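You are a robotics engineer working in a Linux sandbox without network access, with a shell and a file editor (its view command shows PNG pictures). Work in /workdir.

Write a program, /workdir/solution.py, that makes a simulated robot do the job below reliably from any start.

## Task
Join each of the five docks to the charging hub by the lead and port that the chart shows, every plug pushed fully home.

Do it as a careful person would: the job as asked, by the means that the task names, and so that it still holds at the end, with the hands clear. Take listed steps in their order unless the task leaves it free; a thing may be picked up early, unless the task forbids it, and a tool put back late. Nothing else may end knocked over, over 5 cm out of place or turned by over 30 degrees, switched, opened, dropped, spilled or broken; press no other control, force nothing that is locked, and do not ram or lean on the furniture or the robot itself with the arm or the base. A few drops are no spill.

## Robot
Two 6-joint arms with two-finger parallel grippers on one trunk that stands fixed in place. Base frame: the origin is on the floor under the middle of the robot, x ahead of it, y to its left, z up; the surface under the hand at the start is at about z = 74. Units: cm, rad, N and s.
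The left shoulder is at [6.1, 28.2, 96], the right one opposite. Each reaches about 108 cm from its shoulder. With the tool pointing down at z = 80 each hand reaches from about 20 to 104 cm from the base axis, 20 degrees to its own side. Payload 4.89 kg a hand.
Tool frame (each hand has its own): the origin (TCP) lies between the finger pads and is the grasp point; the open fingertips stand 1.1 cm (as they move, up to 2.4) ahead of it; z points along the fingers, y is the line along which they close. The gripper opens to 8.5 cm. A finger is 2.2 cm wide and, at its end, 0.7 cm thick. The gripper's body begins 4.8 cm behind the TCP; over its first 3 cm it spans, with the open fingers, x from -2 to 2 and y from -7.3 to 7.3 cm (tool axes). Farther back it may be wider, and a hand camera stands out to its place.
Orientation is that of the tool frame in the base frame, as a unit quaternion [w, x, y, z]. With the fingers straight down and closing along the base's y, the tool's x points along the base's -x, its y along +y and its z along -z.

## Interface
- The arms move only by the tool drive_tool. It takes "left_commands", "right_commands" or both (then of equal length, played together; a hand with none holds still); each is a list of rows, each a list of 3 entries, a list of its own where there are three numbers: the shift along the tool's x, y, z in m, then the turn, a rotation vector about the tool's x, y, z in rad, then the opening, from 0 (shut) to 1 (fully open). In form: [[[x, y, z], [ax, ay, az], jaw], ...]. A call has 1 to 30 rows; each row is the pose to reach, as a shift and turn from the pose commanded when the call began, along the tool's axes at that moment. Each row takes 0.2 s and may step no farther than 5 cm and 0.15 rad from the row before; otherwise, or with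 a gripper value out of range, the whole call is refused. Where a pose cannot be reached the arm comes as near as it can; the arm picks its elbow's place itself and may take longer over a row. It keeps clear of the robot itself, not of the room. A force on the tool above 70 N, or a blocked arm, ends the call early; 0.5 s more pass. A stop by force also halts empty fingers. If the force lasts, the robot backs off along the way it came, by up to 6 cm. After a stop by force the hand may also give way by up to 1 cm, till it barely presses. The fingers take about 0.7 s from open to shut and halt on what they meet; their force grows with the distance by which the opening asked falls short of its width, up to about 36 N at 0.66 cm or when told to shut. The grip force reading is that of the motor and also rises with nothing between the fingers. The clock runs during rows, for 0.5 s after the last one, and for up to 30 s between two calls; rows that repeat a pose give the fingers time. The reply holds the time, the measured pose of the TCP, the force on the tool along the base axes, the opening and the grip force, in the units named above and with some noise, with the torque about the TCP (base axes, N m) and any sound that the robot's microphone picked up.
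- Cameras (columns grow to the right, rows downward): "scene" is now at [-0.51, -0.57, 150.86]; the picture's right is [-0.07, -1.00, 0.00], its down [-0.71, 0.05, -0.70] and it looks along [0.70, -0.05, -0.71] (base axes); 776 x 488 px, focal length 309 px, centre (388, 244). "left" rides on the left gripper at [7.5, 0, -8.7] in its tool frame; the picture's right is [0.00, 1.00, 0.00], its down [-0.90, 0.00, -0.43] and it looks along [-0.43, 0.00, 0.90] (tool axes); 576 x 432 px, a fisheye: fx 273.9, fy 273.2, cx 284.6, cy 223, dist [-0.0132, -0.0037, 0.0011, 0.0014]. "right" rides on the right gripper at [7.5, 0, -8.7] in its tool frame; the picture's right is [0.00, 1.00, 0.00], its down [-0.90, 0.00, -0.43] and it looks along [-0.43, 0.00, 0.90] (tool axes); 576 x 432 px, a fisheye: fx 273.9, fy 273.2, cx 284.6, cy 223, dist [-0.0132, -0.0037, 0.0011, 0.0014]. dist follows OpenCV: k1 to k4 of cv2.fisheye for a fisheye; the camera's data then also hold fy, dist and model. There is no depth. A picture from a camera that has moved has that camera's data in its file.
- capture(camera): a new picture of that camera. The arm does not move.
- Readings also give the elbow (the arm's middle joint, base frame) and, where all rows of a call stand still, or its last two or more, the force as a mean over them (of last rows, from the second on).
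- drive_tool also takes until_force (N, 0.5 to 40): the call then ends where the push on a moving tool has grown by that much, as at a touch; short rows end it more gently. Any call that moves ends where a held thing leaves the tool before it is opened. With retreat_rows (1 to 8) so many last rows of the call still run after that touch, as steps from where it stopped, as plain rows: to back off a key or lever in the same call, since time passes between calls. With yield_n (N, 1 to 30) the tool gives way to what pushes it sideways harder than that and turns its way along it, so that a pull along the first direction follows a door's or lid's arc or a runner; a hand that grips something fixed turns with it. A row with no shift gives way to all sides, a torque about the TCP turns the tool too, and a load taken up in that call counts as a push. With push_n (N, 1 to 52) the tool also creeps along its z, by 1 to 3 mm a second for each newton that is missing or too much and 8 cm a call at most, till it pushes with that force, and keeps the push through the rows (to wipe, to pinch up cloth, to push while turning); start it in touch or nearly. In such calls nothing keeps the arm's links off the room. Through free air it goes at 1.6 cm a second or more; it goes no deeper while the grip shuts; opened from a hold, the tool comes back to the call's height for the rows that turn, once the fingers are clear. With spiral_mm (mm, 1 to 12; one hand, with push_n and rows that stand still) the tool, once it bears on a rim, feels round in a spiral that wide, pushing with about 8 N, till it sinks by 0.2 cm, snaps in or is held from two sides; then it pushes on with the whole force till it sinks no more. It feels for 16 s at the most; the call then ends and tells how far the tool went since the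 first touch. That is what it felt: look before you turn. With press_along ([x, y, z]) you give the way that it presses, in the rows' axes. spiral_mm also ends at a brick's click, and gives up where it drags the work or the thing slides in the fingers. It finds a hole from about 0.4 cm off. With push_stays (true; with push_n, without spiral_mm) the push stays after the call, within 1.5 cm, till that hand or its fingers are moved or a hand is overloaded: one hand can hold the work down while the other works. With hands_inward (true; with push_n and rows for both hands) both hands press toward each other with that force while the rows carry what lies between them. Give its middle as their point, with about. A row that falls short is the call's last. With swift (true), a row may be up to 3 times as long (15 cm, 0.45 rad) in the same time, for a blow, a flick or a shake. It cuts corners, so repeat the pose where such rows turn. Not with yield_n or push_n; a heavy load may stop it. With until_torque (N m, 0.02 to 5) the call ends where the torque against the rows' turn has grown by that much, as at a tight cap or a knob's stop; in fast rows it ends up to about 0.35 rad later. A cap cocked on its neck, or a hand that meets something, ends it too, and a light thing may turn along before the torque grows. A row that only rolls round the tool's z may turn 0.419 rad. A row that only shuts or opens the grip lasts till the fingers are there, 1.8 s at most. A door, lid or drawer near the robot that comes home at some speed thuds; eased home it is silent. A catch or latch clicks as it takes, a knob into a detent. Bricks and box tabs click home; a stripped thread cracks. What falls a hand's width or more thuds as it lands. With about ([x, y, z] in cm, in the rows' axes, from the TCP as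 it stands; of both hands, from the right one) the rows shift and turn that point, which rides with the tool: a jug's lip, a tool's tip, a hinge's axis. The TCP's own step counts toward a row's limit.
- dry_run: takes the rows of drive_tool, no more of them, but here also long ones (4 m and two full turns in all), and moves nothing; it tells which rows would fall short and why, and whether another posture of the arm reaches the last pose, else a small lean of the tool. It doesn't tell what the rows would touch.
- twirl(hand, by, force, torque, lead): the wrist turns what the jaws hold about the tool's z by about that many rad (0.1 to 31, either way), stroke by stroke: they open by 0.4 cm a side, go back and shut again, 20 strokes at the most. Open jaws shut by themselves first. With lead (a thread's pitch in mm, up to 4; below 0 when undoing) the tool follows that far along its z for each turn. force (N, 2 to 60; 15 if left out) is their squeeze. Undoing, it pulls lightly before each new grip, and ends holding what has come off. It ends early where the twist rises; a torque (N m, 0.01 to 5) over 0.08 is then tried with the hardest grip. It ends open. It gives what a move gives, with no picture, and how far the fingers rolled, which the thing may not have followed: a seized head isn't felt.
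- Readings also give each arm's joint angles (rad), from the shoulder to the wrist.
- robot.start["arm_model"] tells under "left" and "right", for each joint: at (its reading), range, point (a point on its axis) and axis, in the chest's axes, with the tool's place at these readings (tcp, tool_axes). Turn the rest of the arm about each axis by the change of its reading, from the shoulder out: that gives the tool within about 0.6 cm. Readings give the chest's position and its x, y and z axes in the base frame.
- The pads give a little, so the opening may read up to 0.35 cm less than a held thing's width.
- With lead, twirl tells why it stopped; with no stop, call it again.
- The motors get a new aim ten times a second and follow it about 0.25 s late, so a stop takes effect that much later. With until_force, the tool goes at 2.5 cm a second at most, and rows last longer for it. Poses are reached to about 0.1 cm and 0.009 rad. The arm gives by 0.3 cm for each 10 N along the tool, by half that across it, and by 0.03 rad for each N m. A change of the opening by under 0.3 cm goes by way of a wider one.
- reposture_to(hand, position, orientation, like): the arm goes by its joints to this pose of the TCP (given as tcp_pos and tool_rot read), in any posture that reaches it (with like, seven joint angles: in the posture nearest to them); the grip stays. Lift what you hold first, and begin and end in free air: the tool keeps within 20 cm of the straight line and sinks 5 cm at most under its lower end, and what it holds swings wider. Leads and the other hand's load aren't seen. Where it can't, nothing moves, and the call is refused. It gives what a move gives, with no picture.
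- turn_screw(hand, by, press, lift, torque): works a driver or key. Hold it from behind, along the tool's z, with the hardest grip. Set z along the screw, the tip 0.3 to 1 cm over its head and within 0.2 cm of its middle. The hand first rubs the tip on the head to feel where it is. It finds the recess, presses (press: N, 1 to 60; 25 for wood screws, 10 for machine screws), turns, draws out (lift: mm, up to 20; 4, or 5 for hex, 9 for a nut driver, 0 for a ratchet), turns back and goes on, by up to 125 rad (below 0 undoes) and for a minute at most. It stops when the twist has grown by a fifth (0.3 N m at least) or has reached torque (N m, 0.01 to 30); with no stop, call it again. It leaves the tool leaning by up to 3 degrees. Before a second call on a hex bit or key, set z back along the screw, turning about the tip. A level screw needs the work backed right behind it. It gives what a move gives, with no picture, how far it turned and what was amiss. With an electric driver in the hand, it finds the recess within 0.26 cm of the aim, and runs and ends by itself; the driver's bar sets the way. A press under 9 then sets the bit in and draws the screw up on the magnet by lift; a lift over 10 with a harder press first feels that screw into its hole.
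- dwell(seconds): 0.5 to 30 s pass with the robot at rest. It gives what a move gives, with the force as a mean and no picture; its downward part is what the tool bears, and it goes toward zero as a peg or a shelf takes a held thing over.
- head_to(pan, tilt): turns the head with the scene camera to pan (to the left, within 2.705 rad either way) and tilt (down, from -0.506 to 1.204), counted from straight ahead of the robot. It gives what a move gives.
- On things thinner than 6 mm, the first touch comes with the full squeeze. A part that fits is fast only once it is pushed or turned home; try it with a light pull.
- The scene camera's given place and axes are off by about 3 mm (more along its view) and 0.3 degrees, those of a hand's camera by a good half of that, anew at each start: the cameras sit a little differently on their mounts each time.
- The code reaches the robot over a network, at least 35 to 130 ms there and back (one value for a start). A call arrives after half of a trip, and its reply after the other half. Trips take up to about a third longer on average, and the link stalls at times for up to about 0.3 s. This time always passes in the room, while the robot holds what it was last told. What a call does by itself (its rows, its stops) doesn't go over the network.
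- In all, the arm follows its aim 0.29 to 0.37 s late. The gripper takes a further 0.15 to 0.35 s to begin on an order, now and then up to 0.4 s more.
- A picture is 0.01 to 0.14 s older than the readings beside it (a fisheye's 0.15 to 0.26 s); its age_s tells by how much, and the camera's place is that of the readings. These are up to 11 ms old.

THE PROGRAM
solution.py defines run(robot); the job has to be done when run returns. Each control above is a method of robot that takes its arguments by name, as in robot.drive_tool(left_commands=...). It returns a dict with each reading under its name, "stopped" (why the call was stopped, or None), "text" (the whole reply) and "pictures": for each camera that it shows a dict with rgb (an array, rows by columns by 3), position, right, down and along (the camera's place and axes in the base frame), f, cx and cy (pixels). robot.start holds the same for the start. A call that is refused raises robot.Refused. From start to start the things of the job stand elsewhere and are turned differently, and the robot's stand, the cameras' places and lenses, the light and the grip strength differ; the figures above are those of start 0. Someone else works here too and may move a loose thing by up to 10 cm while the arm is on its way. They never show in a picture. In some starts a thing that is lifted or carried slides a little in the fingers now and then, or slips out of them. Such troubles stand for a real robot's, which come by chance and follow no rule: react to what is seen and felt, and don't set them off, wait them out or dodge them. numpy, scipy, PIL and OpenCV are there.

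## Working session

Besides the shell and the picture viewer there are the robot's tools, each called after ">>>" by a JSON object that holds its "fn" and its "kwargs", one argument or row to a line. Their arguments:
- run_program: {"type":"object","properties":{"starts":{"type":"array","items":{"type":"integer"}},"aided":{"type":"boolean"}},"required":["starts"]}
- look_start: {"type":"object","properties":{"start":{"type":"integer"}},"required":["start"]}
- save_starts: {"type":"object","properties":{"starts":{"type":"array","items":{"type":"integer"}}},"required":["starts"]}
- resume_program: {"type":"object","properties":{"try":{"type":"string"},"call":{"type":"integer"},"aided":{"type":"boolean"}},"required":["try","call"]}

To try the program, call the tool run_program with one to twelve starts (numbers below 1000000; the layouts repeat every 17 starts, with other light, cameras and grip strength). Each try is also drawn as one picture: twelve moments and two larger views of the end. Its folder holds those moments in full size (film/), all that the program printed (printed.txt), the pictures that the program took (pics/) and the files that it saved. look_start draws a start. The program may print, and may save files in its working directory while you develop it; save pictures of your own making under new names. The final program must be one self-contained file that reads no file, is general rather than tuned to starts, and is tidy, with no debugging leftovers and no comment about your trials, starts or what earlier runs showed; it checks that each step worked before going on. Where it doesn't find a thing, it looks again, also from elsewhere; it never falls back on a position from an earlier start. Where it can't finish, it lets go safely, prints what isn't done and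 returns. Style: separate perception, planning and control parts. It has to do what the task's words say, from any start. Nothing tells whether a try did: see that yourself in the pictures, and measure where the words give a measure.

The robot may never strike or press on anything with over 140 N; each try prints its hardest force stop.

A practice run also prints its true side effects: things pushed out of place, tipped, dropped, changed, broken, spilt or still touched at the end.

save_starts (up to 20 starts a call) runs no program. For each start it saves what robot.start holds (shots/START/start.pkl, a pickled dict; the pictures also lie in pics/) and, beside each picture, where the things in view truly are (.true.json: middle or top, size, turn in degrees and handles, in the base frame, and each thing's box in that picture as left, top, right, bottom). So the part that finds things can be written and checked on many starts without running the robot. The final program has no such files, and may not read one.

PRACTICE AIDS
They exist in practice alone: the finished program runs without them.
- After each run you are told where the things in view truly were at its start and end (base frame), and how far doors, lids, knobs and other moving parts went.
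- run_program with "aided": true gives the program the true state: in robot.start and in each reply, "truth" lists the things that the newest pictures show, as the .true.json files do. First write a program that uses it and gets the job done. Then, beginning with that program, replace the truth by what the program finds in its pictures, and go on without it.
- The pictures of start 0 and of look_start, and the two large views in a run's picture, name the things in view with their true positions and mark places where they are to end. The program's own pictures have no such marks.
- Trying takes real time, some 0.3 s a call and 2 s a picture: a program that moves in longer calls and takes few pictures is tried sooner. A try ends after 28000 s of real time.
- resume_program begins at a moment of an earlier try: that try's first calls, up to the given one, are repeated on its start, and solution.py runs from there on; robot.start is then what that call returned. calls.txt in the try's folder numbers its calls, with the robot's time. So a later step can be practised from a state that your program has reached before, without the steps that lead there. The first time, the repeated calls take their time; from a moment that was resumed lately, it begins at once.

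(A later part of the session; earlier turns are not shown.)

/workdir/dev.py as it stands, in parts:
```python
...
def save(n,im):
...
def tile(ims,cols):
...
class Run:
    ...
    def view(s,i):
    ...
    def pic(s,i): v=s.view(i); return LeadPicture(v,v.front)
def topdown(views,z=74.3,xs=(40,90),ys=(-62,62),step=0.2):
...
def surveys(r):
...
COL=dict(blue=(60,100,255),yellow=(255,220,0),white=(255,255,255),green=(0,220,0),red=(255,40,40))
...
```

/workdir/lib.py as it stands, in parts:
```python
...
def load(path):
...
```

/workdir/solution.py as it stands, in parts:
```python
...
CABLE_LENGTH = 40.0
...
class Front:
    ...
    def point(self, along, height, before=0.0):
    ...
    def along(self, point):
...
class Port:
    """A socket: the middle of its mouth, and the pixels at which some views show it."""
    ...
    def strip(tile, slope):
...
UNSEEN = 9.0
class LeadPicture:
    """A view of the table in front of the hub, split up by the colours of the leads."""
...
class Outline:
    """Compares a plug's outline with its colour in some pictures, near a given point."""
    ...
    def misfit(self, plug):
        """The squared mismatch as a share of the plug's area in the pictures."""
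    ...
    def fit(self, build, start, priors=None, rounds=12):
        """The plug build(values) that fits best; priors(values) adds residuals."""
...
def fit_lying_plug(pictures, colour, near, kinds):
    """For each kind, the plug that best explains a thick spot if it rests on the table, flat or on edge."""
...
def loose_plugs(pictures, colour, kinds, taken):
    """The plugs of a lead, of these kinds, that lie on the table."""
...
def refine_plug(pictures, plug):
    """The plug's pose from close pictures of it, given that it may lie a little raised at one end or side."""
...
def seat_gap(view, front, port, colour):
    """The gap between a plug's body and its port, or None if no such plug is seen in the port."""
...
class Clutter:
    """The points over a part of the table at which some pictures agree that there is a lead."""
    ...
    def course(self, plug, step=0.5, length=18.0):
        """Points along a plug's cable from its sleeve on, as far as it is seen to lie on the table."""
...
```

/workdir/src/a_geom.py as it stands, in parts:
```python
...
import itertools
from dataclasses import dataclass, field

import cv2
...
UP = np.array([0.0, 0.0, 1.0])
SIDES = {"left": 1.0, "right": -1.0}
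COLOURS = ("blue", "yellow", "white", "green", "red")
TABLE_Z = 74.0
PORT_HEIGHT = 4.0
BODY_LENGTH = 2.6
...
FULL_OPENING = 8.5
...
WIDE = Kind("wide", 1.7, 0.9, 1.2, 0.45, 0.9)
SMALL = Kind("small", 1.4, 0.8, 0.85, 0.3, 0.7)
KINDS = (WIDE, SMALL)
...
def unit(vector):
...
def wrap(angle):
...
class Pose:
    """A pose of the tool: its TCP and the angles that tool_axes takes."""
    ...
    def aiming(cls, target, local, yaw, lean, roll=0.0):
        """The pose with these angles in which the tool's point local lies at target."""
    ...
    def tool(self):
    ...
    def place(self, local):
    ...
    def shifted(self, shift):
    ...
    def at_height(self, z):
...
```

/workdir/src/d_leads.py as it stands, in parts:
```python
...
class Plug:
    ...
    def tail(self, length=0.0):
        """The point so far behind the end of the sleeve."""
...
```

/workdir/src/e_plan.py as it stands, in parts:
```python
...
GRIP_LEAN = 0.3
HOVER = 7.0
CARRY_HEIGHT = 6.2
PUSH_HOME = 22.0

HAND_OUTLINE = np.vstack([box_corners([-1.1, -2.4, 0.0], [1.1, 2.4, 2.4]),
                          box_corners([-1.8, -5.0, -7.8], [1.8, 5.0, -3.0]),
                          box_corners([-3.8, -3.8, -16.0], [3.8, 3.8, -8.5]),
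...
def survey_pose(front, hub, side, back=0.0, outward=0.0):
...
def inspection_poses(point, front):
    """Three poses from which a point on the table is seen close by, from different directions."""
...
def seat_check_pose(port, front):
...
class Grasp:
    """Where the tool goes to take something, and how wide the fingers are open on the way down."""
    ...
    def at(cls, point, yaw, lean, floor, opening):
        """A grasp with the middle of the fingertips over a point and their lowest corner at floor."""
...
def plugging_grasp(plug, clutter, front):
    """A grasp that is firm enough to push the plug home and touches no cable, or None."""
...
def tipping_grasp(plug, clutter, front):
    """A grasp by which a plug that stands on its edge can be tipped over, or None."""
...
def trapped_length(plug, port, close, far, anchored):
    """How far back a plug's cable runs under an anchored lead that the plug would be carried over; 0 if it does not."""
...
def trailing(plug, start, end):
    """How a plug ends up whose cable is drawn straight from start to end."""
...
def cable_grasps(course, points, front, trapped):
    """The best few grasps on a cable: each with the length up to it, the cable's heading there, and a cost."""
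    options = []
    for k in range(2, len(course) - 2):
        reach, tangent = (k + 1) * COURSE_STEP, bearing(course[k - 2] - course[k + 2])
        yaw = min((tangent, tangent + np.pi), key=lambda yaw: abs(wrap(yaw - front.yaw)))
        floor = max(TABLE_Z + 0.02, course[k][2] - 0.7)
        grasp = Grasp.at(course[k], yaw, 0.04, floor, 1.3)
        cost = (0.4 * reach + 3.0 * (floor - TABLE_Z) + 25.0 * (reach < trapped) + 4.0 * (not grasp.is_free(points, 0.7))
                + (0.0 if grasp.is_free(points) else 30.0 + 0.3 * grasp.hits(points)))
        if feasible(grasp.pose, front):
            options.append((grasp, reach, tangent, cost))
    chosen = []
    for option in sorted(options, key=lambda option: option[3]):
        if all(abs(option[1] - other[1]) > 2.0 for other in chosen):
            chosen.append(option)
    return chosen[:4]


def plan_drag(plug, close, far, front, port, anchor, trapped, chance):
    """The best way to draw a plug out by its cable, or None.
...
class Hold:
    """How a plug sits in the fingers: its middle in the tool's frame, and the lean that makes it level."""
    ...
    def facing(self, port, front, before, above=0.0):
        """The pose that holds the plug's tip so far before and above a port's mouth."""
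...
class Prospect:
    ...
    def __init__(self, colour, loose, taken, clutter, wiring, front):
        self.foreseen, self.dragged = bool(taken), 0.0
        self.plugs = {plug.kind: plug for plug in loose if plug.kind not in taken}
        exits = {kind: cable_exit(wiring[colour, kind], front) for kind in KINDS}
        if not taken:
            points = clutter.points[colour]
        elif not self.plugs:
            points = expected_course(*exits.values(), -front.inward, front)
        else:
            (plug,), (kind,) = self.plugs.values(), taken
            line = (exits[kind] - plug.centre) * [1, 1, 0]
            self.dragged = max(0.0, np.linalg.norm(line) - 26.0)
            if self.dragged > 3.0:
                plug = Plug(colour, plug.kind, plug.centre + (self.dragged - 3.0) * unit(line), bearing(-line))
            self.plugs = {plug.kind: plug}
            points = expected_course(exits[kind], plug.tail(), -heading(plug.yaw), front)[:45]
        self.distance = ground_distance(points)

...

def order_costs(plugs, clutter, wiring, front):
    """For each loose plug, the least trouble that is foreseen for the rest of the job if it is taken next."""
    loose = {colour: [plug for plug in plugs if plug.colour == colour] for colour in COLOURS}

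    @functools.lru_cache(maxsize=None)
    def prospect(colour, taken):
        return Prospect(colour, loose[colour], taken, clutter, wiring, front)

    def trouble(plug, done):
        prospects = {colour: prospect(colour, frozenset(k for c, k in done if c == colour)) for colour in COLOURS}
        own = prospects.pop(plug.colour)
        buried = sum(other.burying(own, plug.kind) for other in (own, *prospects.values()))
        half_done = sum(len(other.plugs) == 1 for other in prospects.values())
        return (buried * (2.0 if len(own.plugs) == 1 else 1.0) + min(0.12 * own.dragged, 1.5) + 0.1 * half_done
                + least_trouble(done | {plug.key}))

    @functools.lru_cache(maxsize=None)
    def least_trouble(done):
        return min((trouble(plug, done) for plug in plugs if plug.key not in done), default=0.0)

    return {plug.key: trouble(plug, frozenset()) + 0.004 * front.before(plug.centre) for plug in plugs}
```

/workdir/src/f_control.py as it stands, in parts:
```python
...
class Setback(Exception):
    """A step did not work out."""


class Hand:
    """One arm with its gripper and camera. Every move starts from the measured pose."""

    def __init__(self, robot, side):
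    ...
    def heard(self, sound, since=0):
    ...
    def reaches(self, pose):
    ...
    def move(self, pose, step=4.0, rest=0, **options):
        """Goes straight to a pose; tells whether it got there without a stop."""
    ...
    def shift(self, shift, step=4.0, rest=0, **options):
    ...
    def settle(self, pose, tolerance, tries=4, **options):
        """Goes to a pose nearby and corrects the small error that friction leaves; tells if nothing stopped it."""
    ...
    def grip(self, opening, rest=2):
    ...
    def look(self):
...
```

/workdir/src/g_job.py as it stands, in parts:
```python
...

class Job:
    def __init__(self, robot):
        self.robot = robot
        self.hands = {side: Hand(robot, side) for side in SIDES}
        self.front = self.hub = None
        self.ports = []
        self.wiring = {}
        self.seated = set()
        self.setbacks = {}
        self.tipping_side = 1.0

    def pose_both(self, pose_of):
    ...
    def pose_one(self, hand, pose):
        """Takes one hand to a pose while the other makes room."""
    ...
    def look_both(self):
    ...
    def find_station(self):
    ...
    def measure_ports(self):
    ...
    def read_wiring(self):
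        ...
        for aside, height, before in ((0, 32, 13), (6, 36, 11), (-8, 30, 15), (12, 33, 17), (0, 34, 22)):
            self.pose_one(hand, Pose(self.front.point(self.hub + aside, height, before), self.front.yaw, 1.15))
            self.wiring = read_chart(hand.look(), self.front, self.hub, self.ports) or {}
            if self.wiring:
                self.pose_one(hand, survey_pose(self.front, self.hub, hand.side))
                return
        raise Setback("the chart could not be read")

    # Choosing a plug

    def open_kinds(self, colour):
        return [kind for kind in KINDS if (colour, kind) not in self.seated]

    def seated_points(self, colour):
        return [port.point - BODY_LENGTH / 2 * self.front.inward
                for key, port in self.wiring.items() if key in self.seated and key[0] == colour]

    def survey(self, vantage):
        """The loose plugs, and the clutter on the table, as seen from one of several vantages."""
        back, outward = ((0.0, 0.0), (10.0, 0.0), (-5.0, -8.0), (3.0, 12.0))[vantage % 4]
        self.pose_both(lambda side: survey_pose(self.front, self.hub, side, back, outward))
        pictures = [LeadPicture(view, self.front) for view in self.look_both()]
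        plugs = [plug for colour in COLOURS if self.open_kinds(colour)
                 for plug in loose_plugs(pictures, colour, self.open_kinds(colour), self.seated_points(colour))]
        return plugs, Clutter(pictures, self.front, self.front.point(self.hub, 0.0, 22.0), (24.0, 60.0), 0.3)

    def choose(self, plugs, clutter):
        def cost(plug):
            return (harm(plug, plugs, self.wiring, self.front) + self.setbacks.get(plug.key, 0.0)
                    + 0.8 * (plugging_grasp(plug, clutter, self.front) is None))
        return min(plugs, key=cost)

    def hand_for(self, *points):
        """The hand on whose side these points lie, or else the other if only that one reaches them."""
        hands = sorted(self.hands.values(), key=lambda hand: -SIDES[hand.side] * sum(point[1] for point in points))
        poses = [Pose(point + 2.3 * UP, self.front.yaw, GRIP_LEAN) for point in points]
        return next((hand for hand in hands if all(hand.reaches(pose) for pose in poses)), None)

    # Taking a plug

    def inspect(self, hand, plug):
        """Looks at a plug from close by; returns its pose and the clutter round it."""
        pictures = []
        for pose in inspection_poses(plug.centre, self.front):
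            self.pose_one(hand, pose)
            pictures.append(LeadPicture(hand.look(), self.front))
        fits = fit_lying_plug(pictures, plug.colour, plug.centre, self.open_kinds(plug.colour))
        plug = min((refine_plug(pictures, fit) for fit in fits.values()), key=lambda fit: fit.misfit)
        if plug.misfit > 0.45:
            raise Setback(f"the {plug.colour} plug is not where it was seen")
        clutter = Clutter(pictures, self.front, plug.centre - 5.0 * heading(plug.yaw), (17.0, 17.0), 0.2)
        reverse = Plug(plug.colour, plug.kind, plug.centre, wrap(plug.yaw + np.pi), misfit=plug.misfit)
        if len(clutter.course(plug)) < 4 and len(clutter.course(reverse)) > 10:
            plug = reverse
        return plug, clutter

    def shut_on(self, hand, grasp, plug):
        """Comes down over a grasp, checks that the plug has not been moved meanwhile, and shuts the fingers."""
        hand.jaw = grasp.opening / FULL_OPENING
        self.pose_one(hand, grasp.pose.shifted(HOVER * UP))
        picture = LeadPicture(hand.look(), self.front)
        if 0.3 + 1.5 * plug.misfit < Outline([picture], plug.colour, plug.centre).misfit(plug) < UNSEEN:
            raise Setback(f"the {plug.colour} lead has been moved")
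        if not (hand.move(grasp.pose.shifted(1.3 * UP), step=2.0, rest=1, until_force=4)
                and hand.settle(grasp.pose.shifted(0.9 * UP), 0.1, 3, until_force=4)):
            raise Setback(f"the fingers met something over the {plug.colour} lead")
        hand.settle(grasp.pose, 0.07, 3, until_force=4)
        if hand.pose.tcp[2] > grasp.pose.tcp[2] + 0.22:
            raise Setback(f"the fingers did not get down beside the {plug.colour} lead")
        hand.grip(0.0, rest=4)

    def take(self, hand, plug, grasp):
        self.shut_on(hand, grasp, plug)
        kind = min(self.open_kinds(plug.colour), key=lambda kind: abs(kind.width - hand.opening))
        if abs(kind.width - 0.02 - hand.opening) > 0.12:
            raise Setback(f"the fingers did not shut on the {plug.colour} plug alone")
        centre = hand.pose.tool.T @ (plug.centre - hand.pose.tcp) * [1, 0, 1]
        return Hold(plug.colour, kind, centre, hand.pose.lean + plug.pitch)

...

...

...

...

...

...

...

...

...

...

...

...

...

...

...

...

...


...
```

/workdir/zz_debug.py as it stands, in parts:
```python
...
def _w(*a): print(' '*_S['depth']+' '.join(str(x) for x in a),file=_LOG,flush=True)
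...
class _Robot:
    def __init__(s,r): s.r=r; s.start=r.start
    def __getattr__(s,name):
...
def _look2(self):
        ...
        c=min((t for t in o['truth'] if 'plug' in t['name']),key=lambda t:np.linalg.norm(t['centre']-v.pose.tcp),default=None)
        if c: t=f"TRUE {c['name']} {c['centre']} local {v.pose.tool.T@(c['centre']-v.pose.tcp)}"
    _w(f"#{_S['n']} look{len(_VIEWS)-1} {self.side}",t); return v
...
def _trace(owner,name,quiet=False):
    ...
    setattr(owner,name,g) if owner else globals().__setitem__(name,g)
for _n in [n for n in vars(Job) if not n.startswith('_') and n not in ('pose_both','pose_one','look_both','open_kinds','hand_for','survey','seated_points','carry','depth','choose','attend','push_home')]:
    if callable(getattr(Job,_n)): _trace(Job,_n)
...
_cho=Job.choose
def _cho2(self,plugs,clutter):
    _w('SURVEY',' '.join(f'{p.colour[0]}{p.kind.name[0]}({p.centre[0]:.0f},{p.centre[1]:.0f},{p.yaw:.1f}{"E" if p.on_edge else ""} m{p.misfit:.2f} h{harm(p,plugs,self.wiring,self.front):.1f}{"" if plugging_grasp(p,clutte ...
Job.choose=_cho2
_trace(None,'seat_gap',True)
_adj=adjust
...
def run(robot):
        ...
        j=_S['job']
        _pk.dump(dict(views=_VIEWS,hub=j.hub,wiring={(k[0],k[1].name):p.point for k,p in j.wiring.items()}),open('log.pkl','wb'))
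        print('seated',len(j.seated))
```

View /workdir/v/a.png

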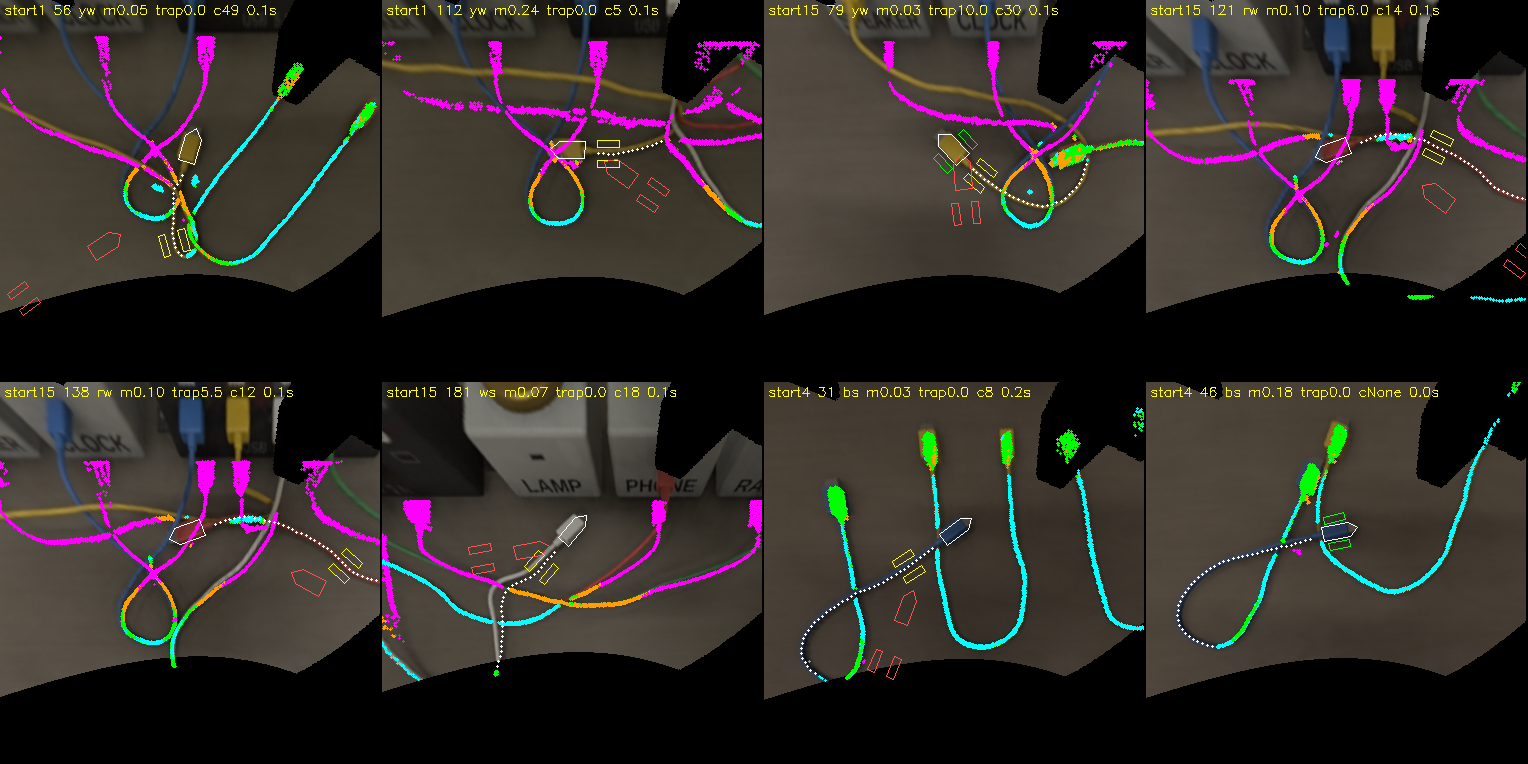

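```bash
cd /workdir && python3 - <<'E'
s=open('src/g_job.py').read()
i=s.index('    # Choosing a plug')
head=s[:i]
head=head.replace('''class Job:
    def __init__(self, robot):''','''MAX_ROUNDS = 45
MAX_ATTEMPTS = 10
HOME_GAP = 0.25


class Job:
    def __init__(self, robot):''')
head=head.replace('''        self.setbacks = {}
        self.tipping_side = 1.0
''','''        self.attempts = Counter()
        self.awkward = set()
        self.random = np.random.default_rng(0)
''')
body='''    # Choosing a plug

    def open_kinds(self, colour):
        return [kind for kind in KINDS if (colour, kind) not in self.seated]

    def seated_ports(self, colour):
        return [self.wiring[key] for key in self.seated if key[0] == colour]

    def survey(self, vantage):
        """The loose plugs, and the clutter on the table, as seen from one of several vantages."""
        back, outward = SURVEY_VANTAGES[vantage % len(SURVEY_VANTAGES)]
        self.pose_both(lambda side: survey_pose(self.front, self.hub, side, back, outward))
        pictures = [LeadPicture(view, self.front) for view in self.look_both()]
        plugs = []
        for colour in filter(self.open_kinds, COLOURS):
            taken = [port.point - BODY_LENGTH / 2 * self.front.inward for port in self.seated_ports(colour)]
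            plugs += loose_plugs(pictures, colour, self.open_kinds(colour), taken)
        return [plug for plug in plugs if self.attempts[plug.key] < MAX_ATTEMPTS], Clutter(pictures, self.front)

    def choose(self, plugs, clutter):
        costs = order_costs(plugs, clutter, self.wiring, self.front)
        return min(plugs, key=lambda plug: costs[plug.key] + 0.5 * max(self.attempts[plug.key] - 2, 0))

    def hand_for(self, *points):
        """The hand on whose side these points lie, or else the other if only that one reaches them."""
        hands = sorted(self.hands.values(), key=lambda hand: -SIDES[hand.side] * sum(point[1] for point in points))
        return next((hand for hand in hands if all(self.in_reach(hand, point) for point in points)), None)

    def in_reach(self, hand, point):
        return hand.reaches(Pose(point + 2.3 * UP, self.front.yaw, GRIP_LEAN))

    # Taking a plug

    def inspect(self, hand, plug):
        """Looks at a plug from close by; returns its pose and the clutter round it."""
        pictures = []
        for pose in inspection_poses(plug.centre, self.front):
            self.pose_one(hand, pose)
            pictures.append(LeadPicture(hand.look(), self.front))
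        fits = fit_lying_plug(pictures, plug.colour, plug.centre, self.open_kinds(plug.colour))
        plug = min((refine_plug(pictures, fit) for fit in fits.values()), key=lambda fit: fit.misfit)
        if plug.misfit > 0.45:
            raise Setback(f"the {plug.colour} plug is not where it was seen")
        clutter = Clutter(pictures, self.front)
        reverse = replace(plug, yaw=wrap(plug.yaw + np.pi), pitch=-plug.pitch, roll=-plug.roll)
        if len(clutter.course(plug)) < 4 and len(clutter.course(reverse)) > 10:
            plug = reverse
        return plug, clutter

    def shut_on(self, hand, grasp, plug):
        """Comes down over a grasp, checks that the plug has not been moved meanwhile, and shuts the fingers."""
        hand.jaw = grasp.opening / FULL_OPENING
        self.pose_one(hand, grasp.pose.shifted(HOVER * UP))
        picture = LeadPicture(hand.look(), self.front)
        if 0.3 + 1.5 * plug.misfit < Outline([picture], plug.colour, plug.centre).misfit(plug) < UNSEEN:
            raise Setback(f"the {plug.colour} lead has been moved")
        if not (hand.move(grasp.pose.shifted(1.3 * UP), step=2.0, rest=1, until_force=4)
                and hand.settle(grasp.pose.shifted(0.9 * UP), 0.1, 3, until_force=4)):
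            raise Snag(f"the fingers met something over the {plug.colour} lead")
        hand.settle(grasp.pose, 0.07, 3, until_force=4)
        if hand.pose.tcp[2] > grasp.pose.tcp[2] + 0.22:
            raise Snag(f"the fingers did not get down beside the {plug.colour} lead")
        hand.grip(0.0, rest=4)

    def take(self, hand, plug, grasp):
        self.shut_on(hand, grasp, plug)
        kind = min(self.open_kinds(plug.colour), key=lambda kind: abs(kind.width - hand.opening))
        if abs(kind.width - 0.02 - hand.opening) > 0.12:
            raise Snag(f"the fingers did not shut on the {plug.colour} plug alone")
        centre = hand.pose.tool.T @ (plug.centre - hand.pose.tcp) * [1, 0, 1]
        return Hold(plug.colour, kind, centre, hand.pose.lean + plug.pitch)

    def draw_out(self, hand, plug, drag):
        """Draws a plug by its cable to where the fingers can get at it."""
        self.shut_on(hand, drag.grasp, plug)
        if not 0.1 < hand.opening < 0.9:
            raise Setback(f"the fingers missed the {plug.colour} cable")
        if hand.shift(0.8 * UP, step=1.0, until_force=4):
            hand.move(drag.goal.shifted(0.8 * UP), step=1.5, until_force=4)
        hand.move(hand.pose.at_height(drag.goal.tcp[2]), step=0.5, until_force=3)
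        hand.grip(drag.grasp.opening)

    def tip_over(self, hand, plug, grasp):
        """Lays a plug flat that stands on its edge; at each attempt toward the other side."""
        self.shut_on(hand, grasp, plug)
        local = hand.pose.tool.T @ (plug.centre - hand.pose.tcp)
        roll = 0.75 * (-1) ** self.attempts[plug.key]
        if hand.shift(0.9 * UP, step=1.0, until_force=4):
            hand.move(Pose.aiming(plug.centre + 0.9 * UP, local, hand.pose.yaw, hand.pose.lean, roll), 1.0, until_force=4)
        hand.grip(grasp.opening)

    # Plugging in

    def carry(self, hand, hold, pose):
        arrived = hand.move(pose, step=2.0, until_force=5)
        if abs(hand.opening - hold.kind.width) > 0.25:
            raise Setback(f"the {hold.colour} plug slipped out of the fingers")
        if not arrived:
            raise Snag(f"the {hold.colour} lead caught on the way")

    def bring(self, hand, hold, port):
        self.carry(hand, hold, hand.pose.shifted((TABLE_Z + CARRY_HEIGHT - hold.plug(hand.pose).centre[2]) * UP))
        self.carry(hand, hold, hold.facing(port, self.front, 2.0, CARRY_HEIGHT - PORT_HEIGHT))
        self.carry(hand, hold, hold.facing(port, self.front, 1.0))

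    def push_home(self, hand):
        hand.shift(1.2 * self.front.inward, step=0.15, until_force=PUSH_HOME)

    def insert(self, hand, hold, port):
        """Pushes a plug into its port till it snaps in; if it bears on the rim, tries a little higher and lower."""
        for above in (0.0, 0.25, -0.25, 0.5):
            before = hold.facing(port, self.front, 0.35, above)
            hand.settle(before, 0.07, 5, until_force=8)
            mark = len(hand.sounds)
            hand.shift(1.9 * self.front.inward, step=0.15, until_force=18)
            depth = (hand.pose.place(hold.tip) - port.point) @ self.front.inward
            if hand.heard("snap", mark) or depth > hold.kind.shell_length - 0.15:
                self.push_home(hand)
            if hand.heard("snap", mark):
                return
            hand.move(before.shifted(-0.4 * self.front.inward), step=0.5)
        raise Setback(f"the {hold.colour} plug did not go into its port")

    def let_go(self, hand):
        hand.grip(hand.opening + 0.9, rest=4)
        hand.shift(2.5 * UP - 0.6 * self.front.inward, step=1.0, until_force=6)

    def put_back(self, hand, origin):
        """Lays the plug in the hand down where it was taken from, or as near to there as the lead allows."""
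        hand.shift(-1.5 * self.front.inward, step=1.0, until_force=5)
        for pose in (hand.pose.at_height(origin.tcp[2] + CARRY_HEIGHT), origin.shifted(CARRY_HEIGHT * UP)):
            hand.move(pose, step=2.0, until_force=5)
        hand.move(hand.pose.at_height(origin.tcp[2] + 0.1), step=1.0, until_force=3)

    def plug_in(self, hand, plug, grasp):
        hold = self.take(hand, plug, grasp)
        try:
            self.bring(hand, hold, self.wiring[hold.key])
            self.insert(hand, hold, self.wiring[hold.key])
        except Setback:
            if hand.opening > 0.15:
                self.put_back(hand, grasp.pose)
            raise
        self.let_go(hand)
        self.seated.add(hold.key)
        self.secure(hand, hold.key)

    # Checking

    def push_again(self, hand, key, gap):
        """Takes hold of a plug in its port and pushes it home; tells whether it was there."""
        kind = key[1]
        centre = self.wiring[key].point - (BODY_LENGTH / 2 + gap + 0.35) * self.front.inward
        grasp = Grasp.at(centre, self.front.yaw, GRIP_LEAN, centre[2] - kind.height / 2, kind.width + 1.0)
        hand.jaw = grasp.opening / FULL_OPENING
        self.pose_one(hand, grasp.pose.shifted(3.0 * UP))
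        there = hand.move(grasp.pose, step=1.0, until_force=4) and hand.settle(grasp.pose, 0.1, 3, until_force=4)
        if there:
            hand.grip(0.0, rest=4)
            there = abs(hand.opening - kind.width) < 0.2
        if there:
            self.push_home(hand)
        self.let_go(hand)
        return there

    def is_home(self, hand, key):
        """Looks whether a plug is fully home. One that stands out, or should be there and isn't seen, is pushed again."""
        for _ in range(2):
            self.pose_one(hand, seat_check_pose(self.wiring[key], self.front))
            gap = seat_gap(hand.look(), self.front, self.wiring[key], key[0])
            if gap is None:
                return key in self.seated and self.push_again(hand, key, 0.2)
            if gap < HOME_GAP:
                return True
            if not self.push_again(hand, key, gap):
                return False
        return True

    def secure(self, hand, key):
        self.seated = self.seated | {key} if self.is_home(hand, key) else self.seated - {key}

    def check_all(self):
        """Looks into every port and notes which plugs are home."""
        for hand in self.hands.values():
            hand.sounds.clear()
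        for key, port in sorted(self.wiring.items(), key=lambda item: self.front.along(item[1].point)):
            self.secure(self.hands["left" if port.point[1] > 0 else "right"], key)

    # The course of the work

    def handle(self, hand, plug, far):
        """Plugs a plug in if it can be taken as it lies, and otherwise gets it into a better position."""
        plug, close = self.inspect(hand, plug)
        port, tries = self.wiring[plug.key], self.attempts[plug.key] - 1
        grasp = plugging_grasp(plug, close, self.front)
        if grasp and not (hand.reaches(grasp.pose) and self.in_reach(hand, port.point)):
            grasp = None
        trapped = trapped_length(plug, port, close, far, {colour for colour, _ in self.seated}) if tries < 3 else 0.0
        drag = plan_drag(plug, close, far, self.front, port, next(iter(self.seated_ports(plug.colour)), None), trapped,
                         lambda: self.random.uniform(0.0, 3.0 * tries))
        tipping = tipping_grasp(plug, close, self.front) if plug.on_edge else None
        better_drawn = (trapped or plug.key in self.awkward) and drag and drag.cost < FAIR_DRAG
        self.awkward.discard(plug.key)
        if grasp and not better_drawn:
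            self.plug_in(hand, plug, grasp)
        elif tipping:
            self.tip_over(hand, plug, tipping)
        elif drag:
            self.draw_out(hand, plug, drag)
        else:
            raise Setback(f"there is no room to take the {plug.colour} lead")

    def withdraw(self, hand):
        """Lets go of whatever the hand holds and lifts it clear of the leads."""
        if hand.jaw == 0.0:
            hand.grip(hand.opening + 1.0)
        if hand.pose.tcp[2] < TABLE_Z + 9.5:
            hand.move(hand.pose.at_height(TABLE_Z + 10.0), step=2.0, until_force=8)
        hand.move(Pose(hand.pose.at_height(TABLE_Z + 15.0).tcp - 3.0 * self.front.inward, self.front.yaw, GRIP_LEAN))
        hand.jaw = 1.0

    def attend(self, plug, far):
        self.attempts[plug.key] += 1
        hand = self.hand_for(plug.centre, self.wiring[plug.key].point) or self.hand_for(plug.centre)
        if hand is None:
            return
        try:
            self.handle(hand, plug, far)
        except Snag:
            self.awkward.add(plug.key)
        except Setback:
            pass
        self.withdraw(hand)

    def set_up(self):
        self.find_station()
        self.measure_ports()
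        self.read_wiring()

    def work(self):
        self.set_up()
        vantage = idle = 0
        for _ in range(MAX_ROUNDS):
            before = len(self.seated)
            plugs, clutter = self.survey(vantage)
            if plugs:
                self.attend(self.choose(plugs, clutter), clutter)
            idle = 0 if len(self.seated) > before else idle + 1
            vantage = vantage + 1 if not plugs or idle > 2 else 0
            if len(self.seated) == len(self.wiring) or idle % 5 == 4 or any(h.heard("pop") for h in self.hands.values()):
                self.check_all()
            if len(self.seated) == len(self.wiring) or idle > 14:
                return

    def finish(self):
        """Takes both hands clear of the work and tells what is left undone."""
        for hand in self.hands.values():
            if self.front is not None and hand.pose.tcp[2] < TABLE_Z + 14.0:
                self.withdraw(hand)
        self.pose_both(park_pose)
        for colour, kind in itertools.product(COLOURS, KINDS):
            if (colour, kind) not in self.seated:
                print(f"Not done: the {kind.name} plug of the {colour} lead is not home.")


def run(robot):
    job = Job(robot)
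    for part in (job.work, job.finish):
        try:
            part()
        except (Setback, robot.Refused) as trouble:
            print(f"Stopped: {trouble}.")
'''
open('src/g_job.py','w').write(head+body)
s=open('src/a_geom.py').read()
s=s.replace("from dataclasses import dataclass, field\n","from collections import Counter\nfrom dataclasses import dataclass, field, replace\n")
open('src/a_geom.py','w').write(s)
s=open('src/e_plan.py').read()
s=s.replace("PUSH_HOME = 22.0\n","PUSH_HOME = 22.0\nFAIR_DRAG = 25.0\nSURVEY_VANTAGES = ((0.0, 0.0), (11.0, 0.0), (-5.0, -9.0), (4.0, 14.0))\n").replace("25.0 * (reach < trapped)","FAIR_DRAG * (reach < trapped)")
open('src/e_plan.py','w').write(s)
s=open('src/f_control.py').read()
s=s.replace('''    """A step did not work out."""
''','''    """A step did not work out."""


class Snag(Setback):
    """A step did not work out because something was in the way."""
''')
open('src/f_control.py','w').write(s)

s=open('zz_debug.py').read()
s=s.replace("def __init__(s,r): s.r=r; s.start=r.start","def __init__(s,r): s.r=r; s.start=r.start; s.Refused=r.Refused")
s=s.replace("'seated_points','carry','depth','choose','attend','push_home')","'seated_ports','in_reach','carry','choose','attend','push_home','secure','set_up','plug_in')")
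i=s.index("def _cho2"); j=s.index("Job.choose=")
s=s[:i]+'''def _cho2(self,plugs,clutter):
    c=order_costs(plugs,clutter,self.wiring,self.front); _S.setdefault('rounds',[]).append((_S['n'],[(k[0],k[1].name) for k in self.seated]))
    _w('SURVEY',' '.join(f'{p.colour[0]}{p.kind.name[0]}({p.centre[0]:.0f},{p.centre[1]:.0f},{p.yaw:.1f}{"E" if p.on_edge else ""} m{p.misfit:.2f} c{c[p.key]:.2f})' for p in plugs)); return _cho(self,plugs,clutter)
'''+s[j:]
s=s.replace("_trace(None,'seat_gap',True)","_trace(None,'seat_gap',True); _trace(None,'trapped_length',True); _trace(None,'plan_drag',True); _trace(None,'plugging_grasp',True)")
s=s.replace("hub=j.hub,","hub=j.hub,rounds=_S.get('rounds'),front=j.front and (j.front.distance,j.front.yaw),mounts={k:h.mount for k,h in j.hands.items()},")
s=s.replace("TRUE {c['name']} {c['centre']} local","TRUE {c['name']} {c['centre']} tilt {c['tilt']} local")
s=s.replace("        print('seated',len(j.seated))","        print('seated',len(j.seated),'calls',_S['n'],'t',_S['t'])")
open('zz_debug.py','w').write(s)
E
cat > mkresume.py <<'E'
import sys,pickle,glob
d=glob.glob('/workdir/runs/'+sys.argv[1])[0]; L=pickle.load(open(d+'/log.pkl','rb')); n=int(sys.argv[2])
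seated=[s for k,s in L['rounds'] if k>=n][0] if len(sys.argv)<4 else [(c,k) for c,k in L['wiring'] if c[0]+k[0] in sys.argv[3].split(',')]
print(f'''
def _restore(self):
    K=dict(wide=WIDE,small=SMALL); _S['job']=self
    self.front=Front{tuple(map(float,L['front']))}; self.hub={float(L['hub'])}
    for k,m in { {k:m.tolist() for k,m in L['mounts'].items()} }.items(): self.hands[k].mount=np.array(m)
    self.wiring={{(c,K[k]):Port(K[k],np.array(p)) for (c,k),p in { {k:p.tolist() for k,p in L['wiring'].items()} }.items()}}
    self.seated={{(c,K[k]) for c,k in {seated}}}
Job.set_up=_restore
''')
E
cat > lg.sh <<'E'
#!/bin/bash
# compact event list of runs
for d in "$@"; do for r in /workdir/runs/$d; do python3 - $r <<'P'
import sys,re,glob
import numpy as np
out=[];look=-1;n=0;hold=None
for l in open(sys.argv[1]+'/log.txt'):
    l=l.strip()
    m=re.match(r'#(\d+)',l)
    if m: n=m.group(1)
    k=re.search(r'look(\d+)',l)
    if k: look=k.group(1)
    m=re.search(r'< take Hold\(\w+ \w+ \[(.*?)\] l(\S+)\)',l)
    if m: hold=np.array(m.group(1).split(),float); first=None
    m=re.search(r'tilt (\d+) local \[(.*)\]',l)
    if m and hold is not None:
        v=np.array(m.group(2).split(),float)
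        if first is None: first=v
        elif np.abs(v-first).max()>0.17 or abs(int(m.group(1))-90)>3: out.append(f'SLID{np.round(v-first,2)}t{m.group(1)}@{look}')
    if l.startswith('> handle'): m=re.search(r'\[(\w)\w+ Plug\((\w)\w+ (\w)',l); out.append(f'\n  #{n} L{int(look)+1} {m.group(1)}:{m.group(2)}{m.group(3)}')
    elif l.startswith('> draw_out'): out.append('DRAG'+re.search(r' c(\d+)',l.split('->')[-1]).group(1) if re.search(r' c(\d+)',l.split('->')[-1]) else 'DRAG')
    elif l.startswith('< trapped_length') and float(l.split()[-1])>0: out.append('trap'+l.split()[-1])
    elif l.startswith('> tip_over'): out.append('TIP')
    elif l.startswith('> push_again'): out.append('AGAIN')
    elif l.startswith('> check_all'): out.append('\n  CHECK')
    elif l.startswith('< seat_gap'): out.append(l.split()[-1].replace('-0.00','0').replace('0.00','0'))
    elif l.startswith('!! handle'): out.append(l[10:])
    elif l.startswith(('!! work','!! finish')): out.append(l)
    if '[18]' in l: out.append('snap' if 'snap' in l else 'miss')
    if 'heard' in l and 'snap' not in l: out.append(re.search(r'heard: (\w+)',l).group(1).upper()+f'#{n}')
s=' '.join(out)
s=re.sub(r'\n  #\d+ L\d+ (\w:\w\w) snap (-?0(\.[01]\d)?) (?=\n)',r' \1',s)
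print('==',sys.argv[1].split('/')[-1],open(sys.argv[1]+'/printed.txt').read().strip().split('\n')[-1][:80],s)
P
done; done
E
cat > build.sh <<'E'
#!/bin/bash
cd /workdir
if [ "$1" = final ]; then cat src/[a-z]_*.py > solution.py; else cat src/[a-z]_*.py zz_debug.py > solution.py; fi
if [ "$1" = resume ]; then shift; python3 mkresume.py "$@" >> solution.py; fi
python3 -m pyflakes solution.py 2>/dev/null | grep -v "redefinition of unused" ; python3 -m py_compile solution.py
E
./build.sh
cat > t7.py <<'E'
from dev import *
import sys,time
for d in sys.argv[1:]:
    r=Run(d); i=surveys(r)[0]
    W={(c,WIDE if k=='wide' else SMALL):Port(WIDE if k=='wide' else SMALL,p) for (c,k),p in r.log['wiring'].items()}
    pics=[r.pic(i),r.pic(i+1)]; front=pics[0].view.front
    plugs=[p for c in COLOURS for p in loose_plugs(pics,c,list(KINDS),[])]
    cl=Clutter(pics,front); t=time.time(); c=order_costs(plugs,cl,W,front)
    print(d,f'{time.time()-t:.2f}s',' '.join(f'{k[0][0]}{k[1].name[0]}{v:.2f}' for k,v in sorted(c.items(),key=lambda e:e[1])))
E
python3 t7.py 009_start0 009_start1 009_start4 009_start15; head -5 runs/009_start0/calls.txt; sed -n 1,8p runs/009_start0/log.txt | cut -c1-100
```

```text
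009_start0 0.07s bs4.21 ys4.23 bw4.43 ww4.45 rw4.71 gs4.82 yw5.08 rs5.16 ws6.69 gw8.41
009_start1 0.07s bs4.85 bw4.85 yw4.88 rs5.59 gs5.62 ws6.02 ww6.51 ys6.54 rw6.72 gw9.98
009_start4 0.07s ws4.97 bs4.97 gs5.36 ys5.46 rs5.72 ww6.12 rw6.69 yw7.07 gw7.49 bw7.53
009_start15 0.07s rs4.70 ww4.84 ys4.87 gs5.11 rw5.44 ws5.74 bs6.28 bw6.31 yw6.82 gw7.53
1 2.7 s drive_tool
2 2.8 s capture
3 2.8 s capture
4 6.7 s drive_tool
5 6.8 s capture
> work []
 > find_station []
  #2 look0 left 
  #3 look1 right 
 > measure_ports []
  #5 look2 left 
  #6 look3 right 
  #8 look4 left 
```

```bash
cd /workdir && cat > t7.py <<'E'
from dev import *
import sys,time,inspect as I,os
src=open('src/e_plan.py').read(); src=src[src.index('def order_costs'):]
src=src.replace("    return {plug.key: trouble(plug, frozenset())","""    done=frozenset(); seq=[]
    while len(done)<len(plugs):
        p=min((p for p in plugs if p.key not in done),key=lambda p:trouble(p,done)); c=trouble(p,done)-least_trouble(done|{p.key}); done=done|{p.key}
        seq.append((p,c,prospect(p.colour,frozenset(k for c,k in done if c==p.colour))))
    return seq
    return {plug.key: trouble(plug, frozenset())""")
exec(src)
_gd=ground_distance
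def ground_distance(p):
    f=_gd(p); f.pts=p; return f
ims=[]
for d in sys.argv[1:]:
    r=Run(d); i=surveys(r)[0]
    W={(c,WIDE if k=='wide' else SMALL):Port(WIDE if k=='wide' else SMALL,p) for (c,k),p in r.log['wiring'].items()}
    pics=[r.pic(i),r.pic(i+1)]; front=pics[0].view.front
    plugs=[p for c in COLOURS for p in loose_plugs(pics,c,list(KINDS),[])]
    cl=Clutter(pics,front); seq=order_costs(plugs,cl,W,front)
    print(d,' '.join(f'{p.colour[0]}{p.kind.name[0]}{c:.1f}' for p,c,_ in seq))
    im=np.ascontiguousarray(topdown([p.view for p in pics],step=1/6))
    for p,c,pr in seq:
        cv2.polylines(im,[np.array([[(62-q[1])*6,(90-q[0])*6] for q in pr.distance.pts]).astype(np.int32)],False,COL[p.colour],1)
    ims.append(im)
save('v/a.png',tile(ims,2))
E
python3 t7.py 009_start0 009_start1 009_start4 009_start15
```

```text
009_start0 bs0.0 ys0.1 yw0.1 bw2.0 ww0.0 ws0.0 rs0.6 rw1.2 gs0.0 gw0.2Traceback (most recent call last):
  File "/workdir/t7.py", line 24, in <module>
    cv2.polylines(im,[np.array([[(62-q[1])*6,(90-q[0])*6] for q in pr.distance.pts]).astype(np.int32)],False,COL[p.colour],1)
                                                                   ^^^^^^^^^^^^^^^
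AttributeError: 'function' object has no attribute 'pts'
```

View /workdir/v/a.png

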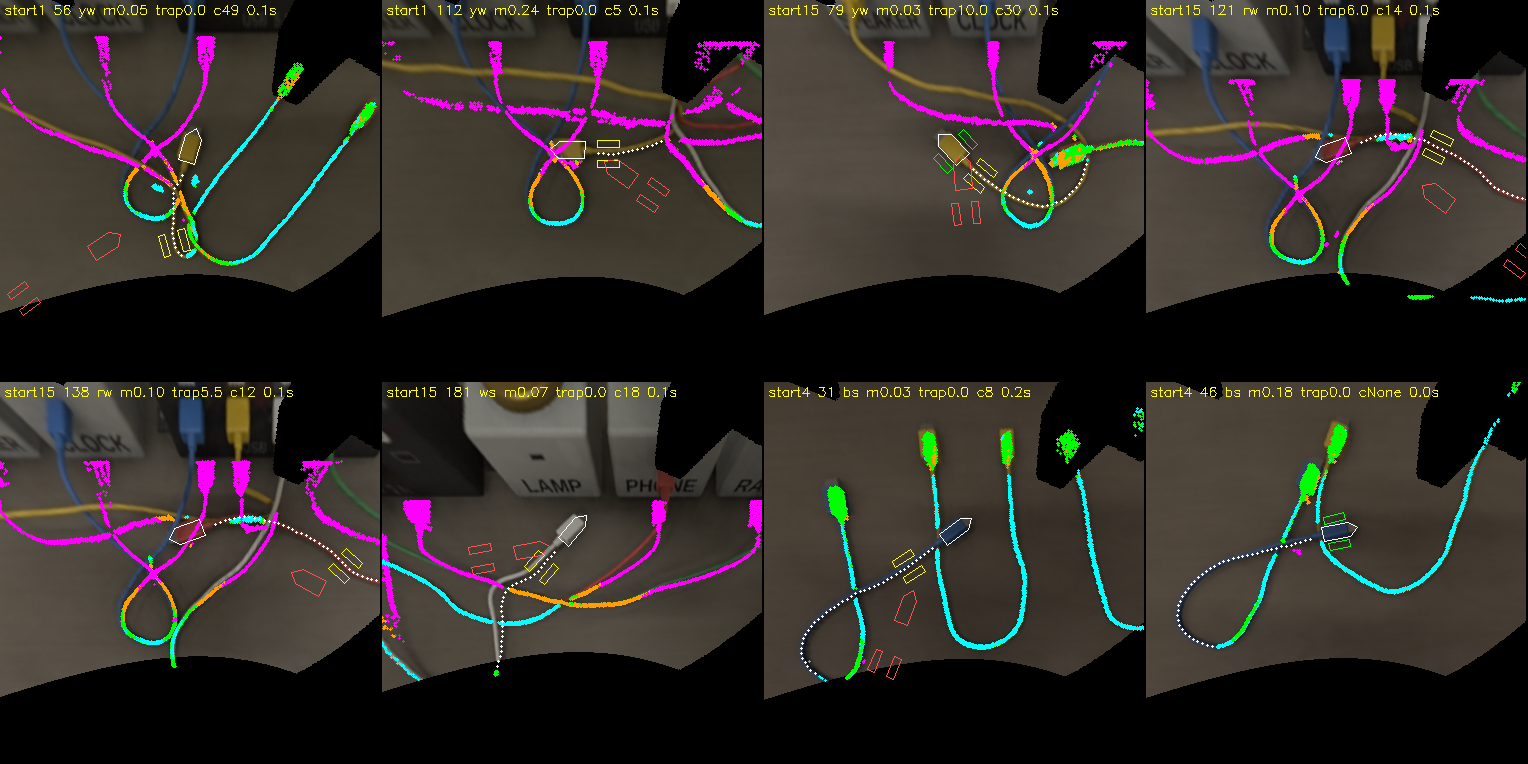

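```bash
cd /workdir && sed -i 's/^ims=\[\]/import dev; dev.ground_distance=ground_distance; ims=[]/' t7.py && python3 t7.py 009_start0 009_start1 009_start4 009_start15
```

```text
009_start0 bs0.0 ys0.1 yw0.1 bw2.0 ww0.0 ws0.0 rs0.6 rw1.2 gs0.0 gw0.2
009_start1 bw0.0 bs0.0 ys0.0 rs0.1 rw0.1 yw0.5 ww0.6 ws2.0 gs0.0 gw1.5
009_start4 bs0.3 bw0.4 ws0.0 rs0.1 rw0.3 ww1.8 ys1.0 yw1.0 gs0.0 gw0.0
009_start15 rs0.0 rw0.4 ys0.0 yw0.0 bs0.6 bw0.8 ww0.9 ws2.0 gs0.0 gw0.0
```

View /workdir/v/a.png

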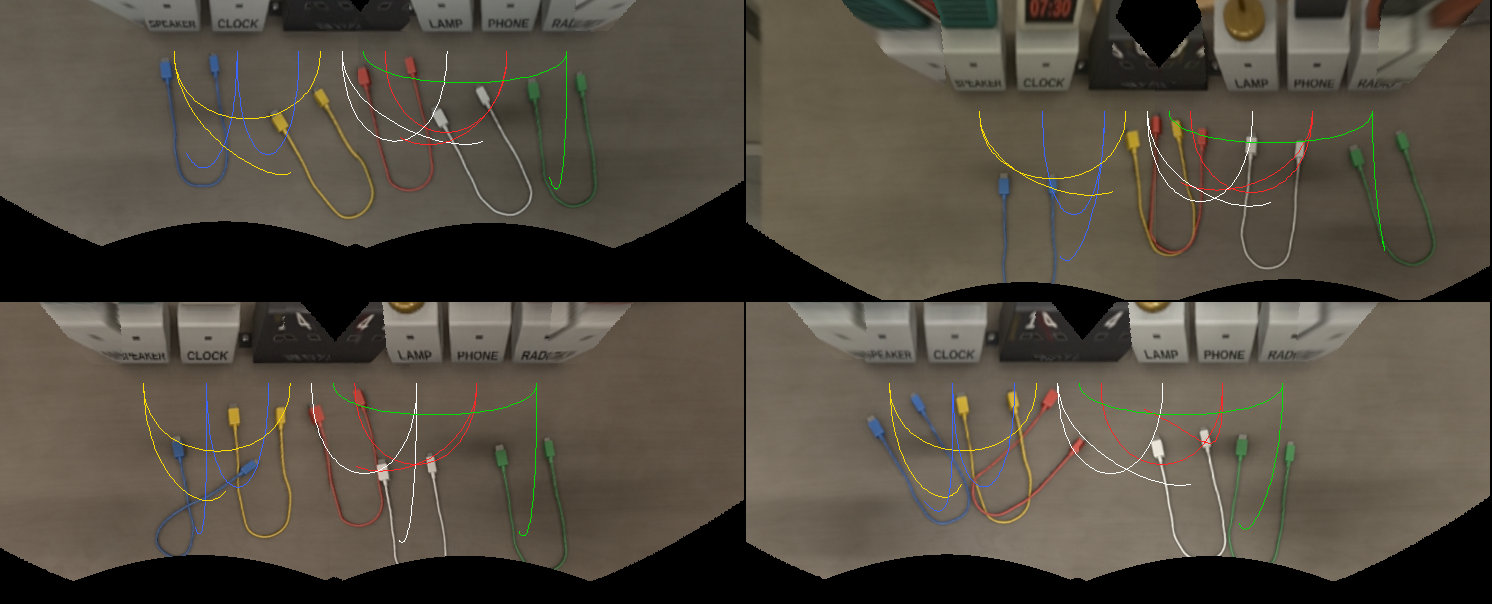

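```bash
cd /workdir && python3 - <<'E'
s=open('src/e_plan.py').read()
old=s[s.index("            line = (exits[kind] - plug.centre)"):s.index("            self.plugs = {plug.kind: plug}\n")]
new='''            bend = plug.tail(8.0)
            line = (exits[kind] - bend) * [1, 1, 0]
            self.dragged = max(0.0, np.linalg.norm(line) + 13.0 - CABLE_LENGTH)
            if self.dragged > 2.0:
                plug = trailing(plug, bend * [1, 1, 0], (bend + (self.dragged - 2.0) * unit(line)) * [1, 1, 0])
'''
s=s.replace(old,new).replace("min(0.12 * own.dragged, 1.5)","min(0.15 * own.dragged, 1.5)")
open('src/e_plan.py','w').write(s)
E
python3 t7.py 009_start0 009_start1 009_start4 009_start15; ./build.sh
```

```text
009_start0 bw0.0 bs0.0 ys0.4 yw2.0 ww0.0 ws0.8 rs0.6 rw1.2 gs0.0 gw0.2
009_start1 bs0.0 yw0.1 bw0.1 ys0.3 ww0.0 ws0.4 rs0.6 rw2.5 gs0.0 gw1.5
009_start4 bs0.3 bw0.4 ws0.0 rs0.1 rw0.3 ww1.8 ys1.0 yw1.0 gs0.0 gw0.0
009_start15 rw0.0 ww0.1 ws1.0 rs3.8 ys0.0 yw0.0 bs0.6 bw0.8 gs0.0 gw0.0
```

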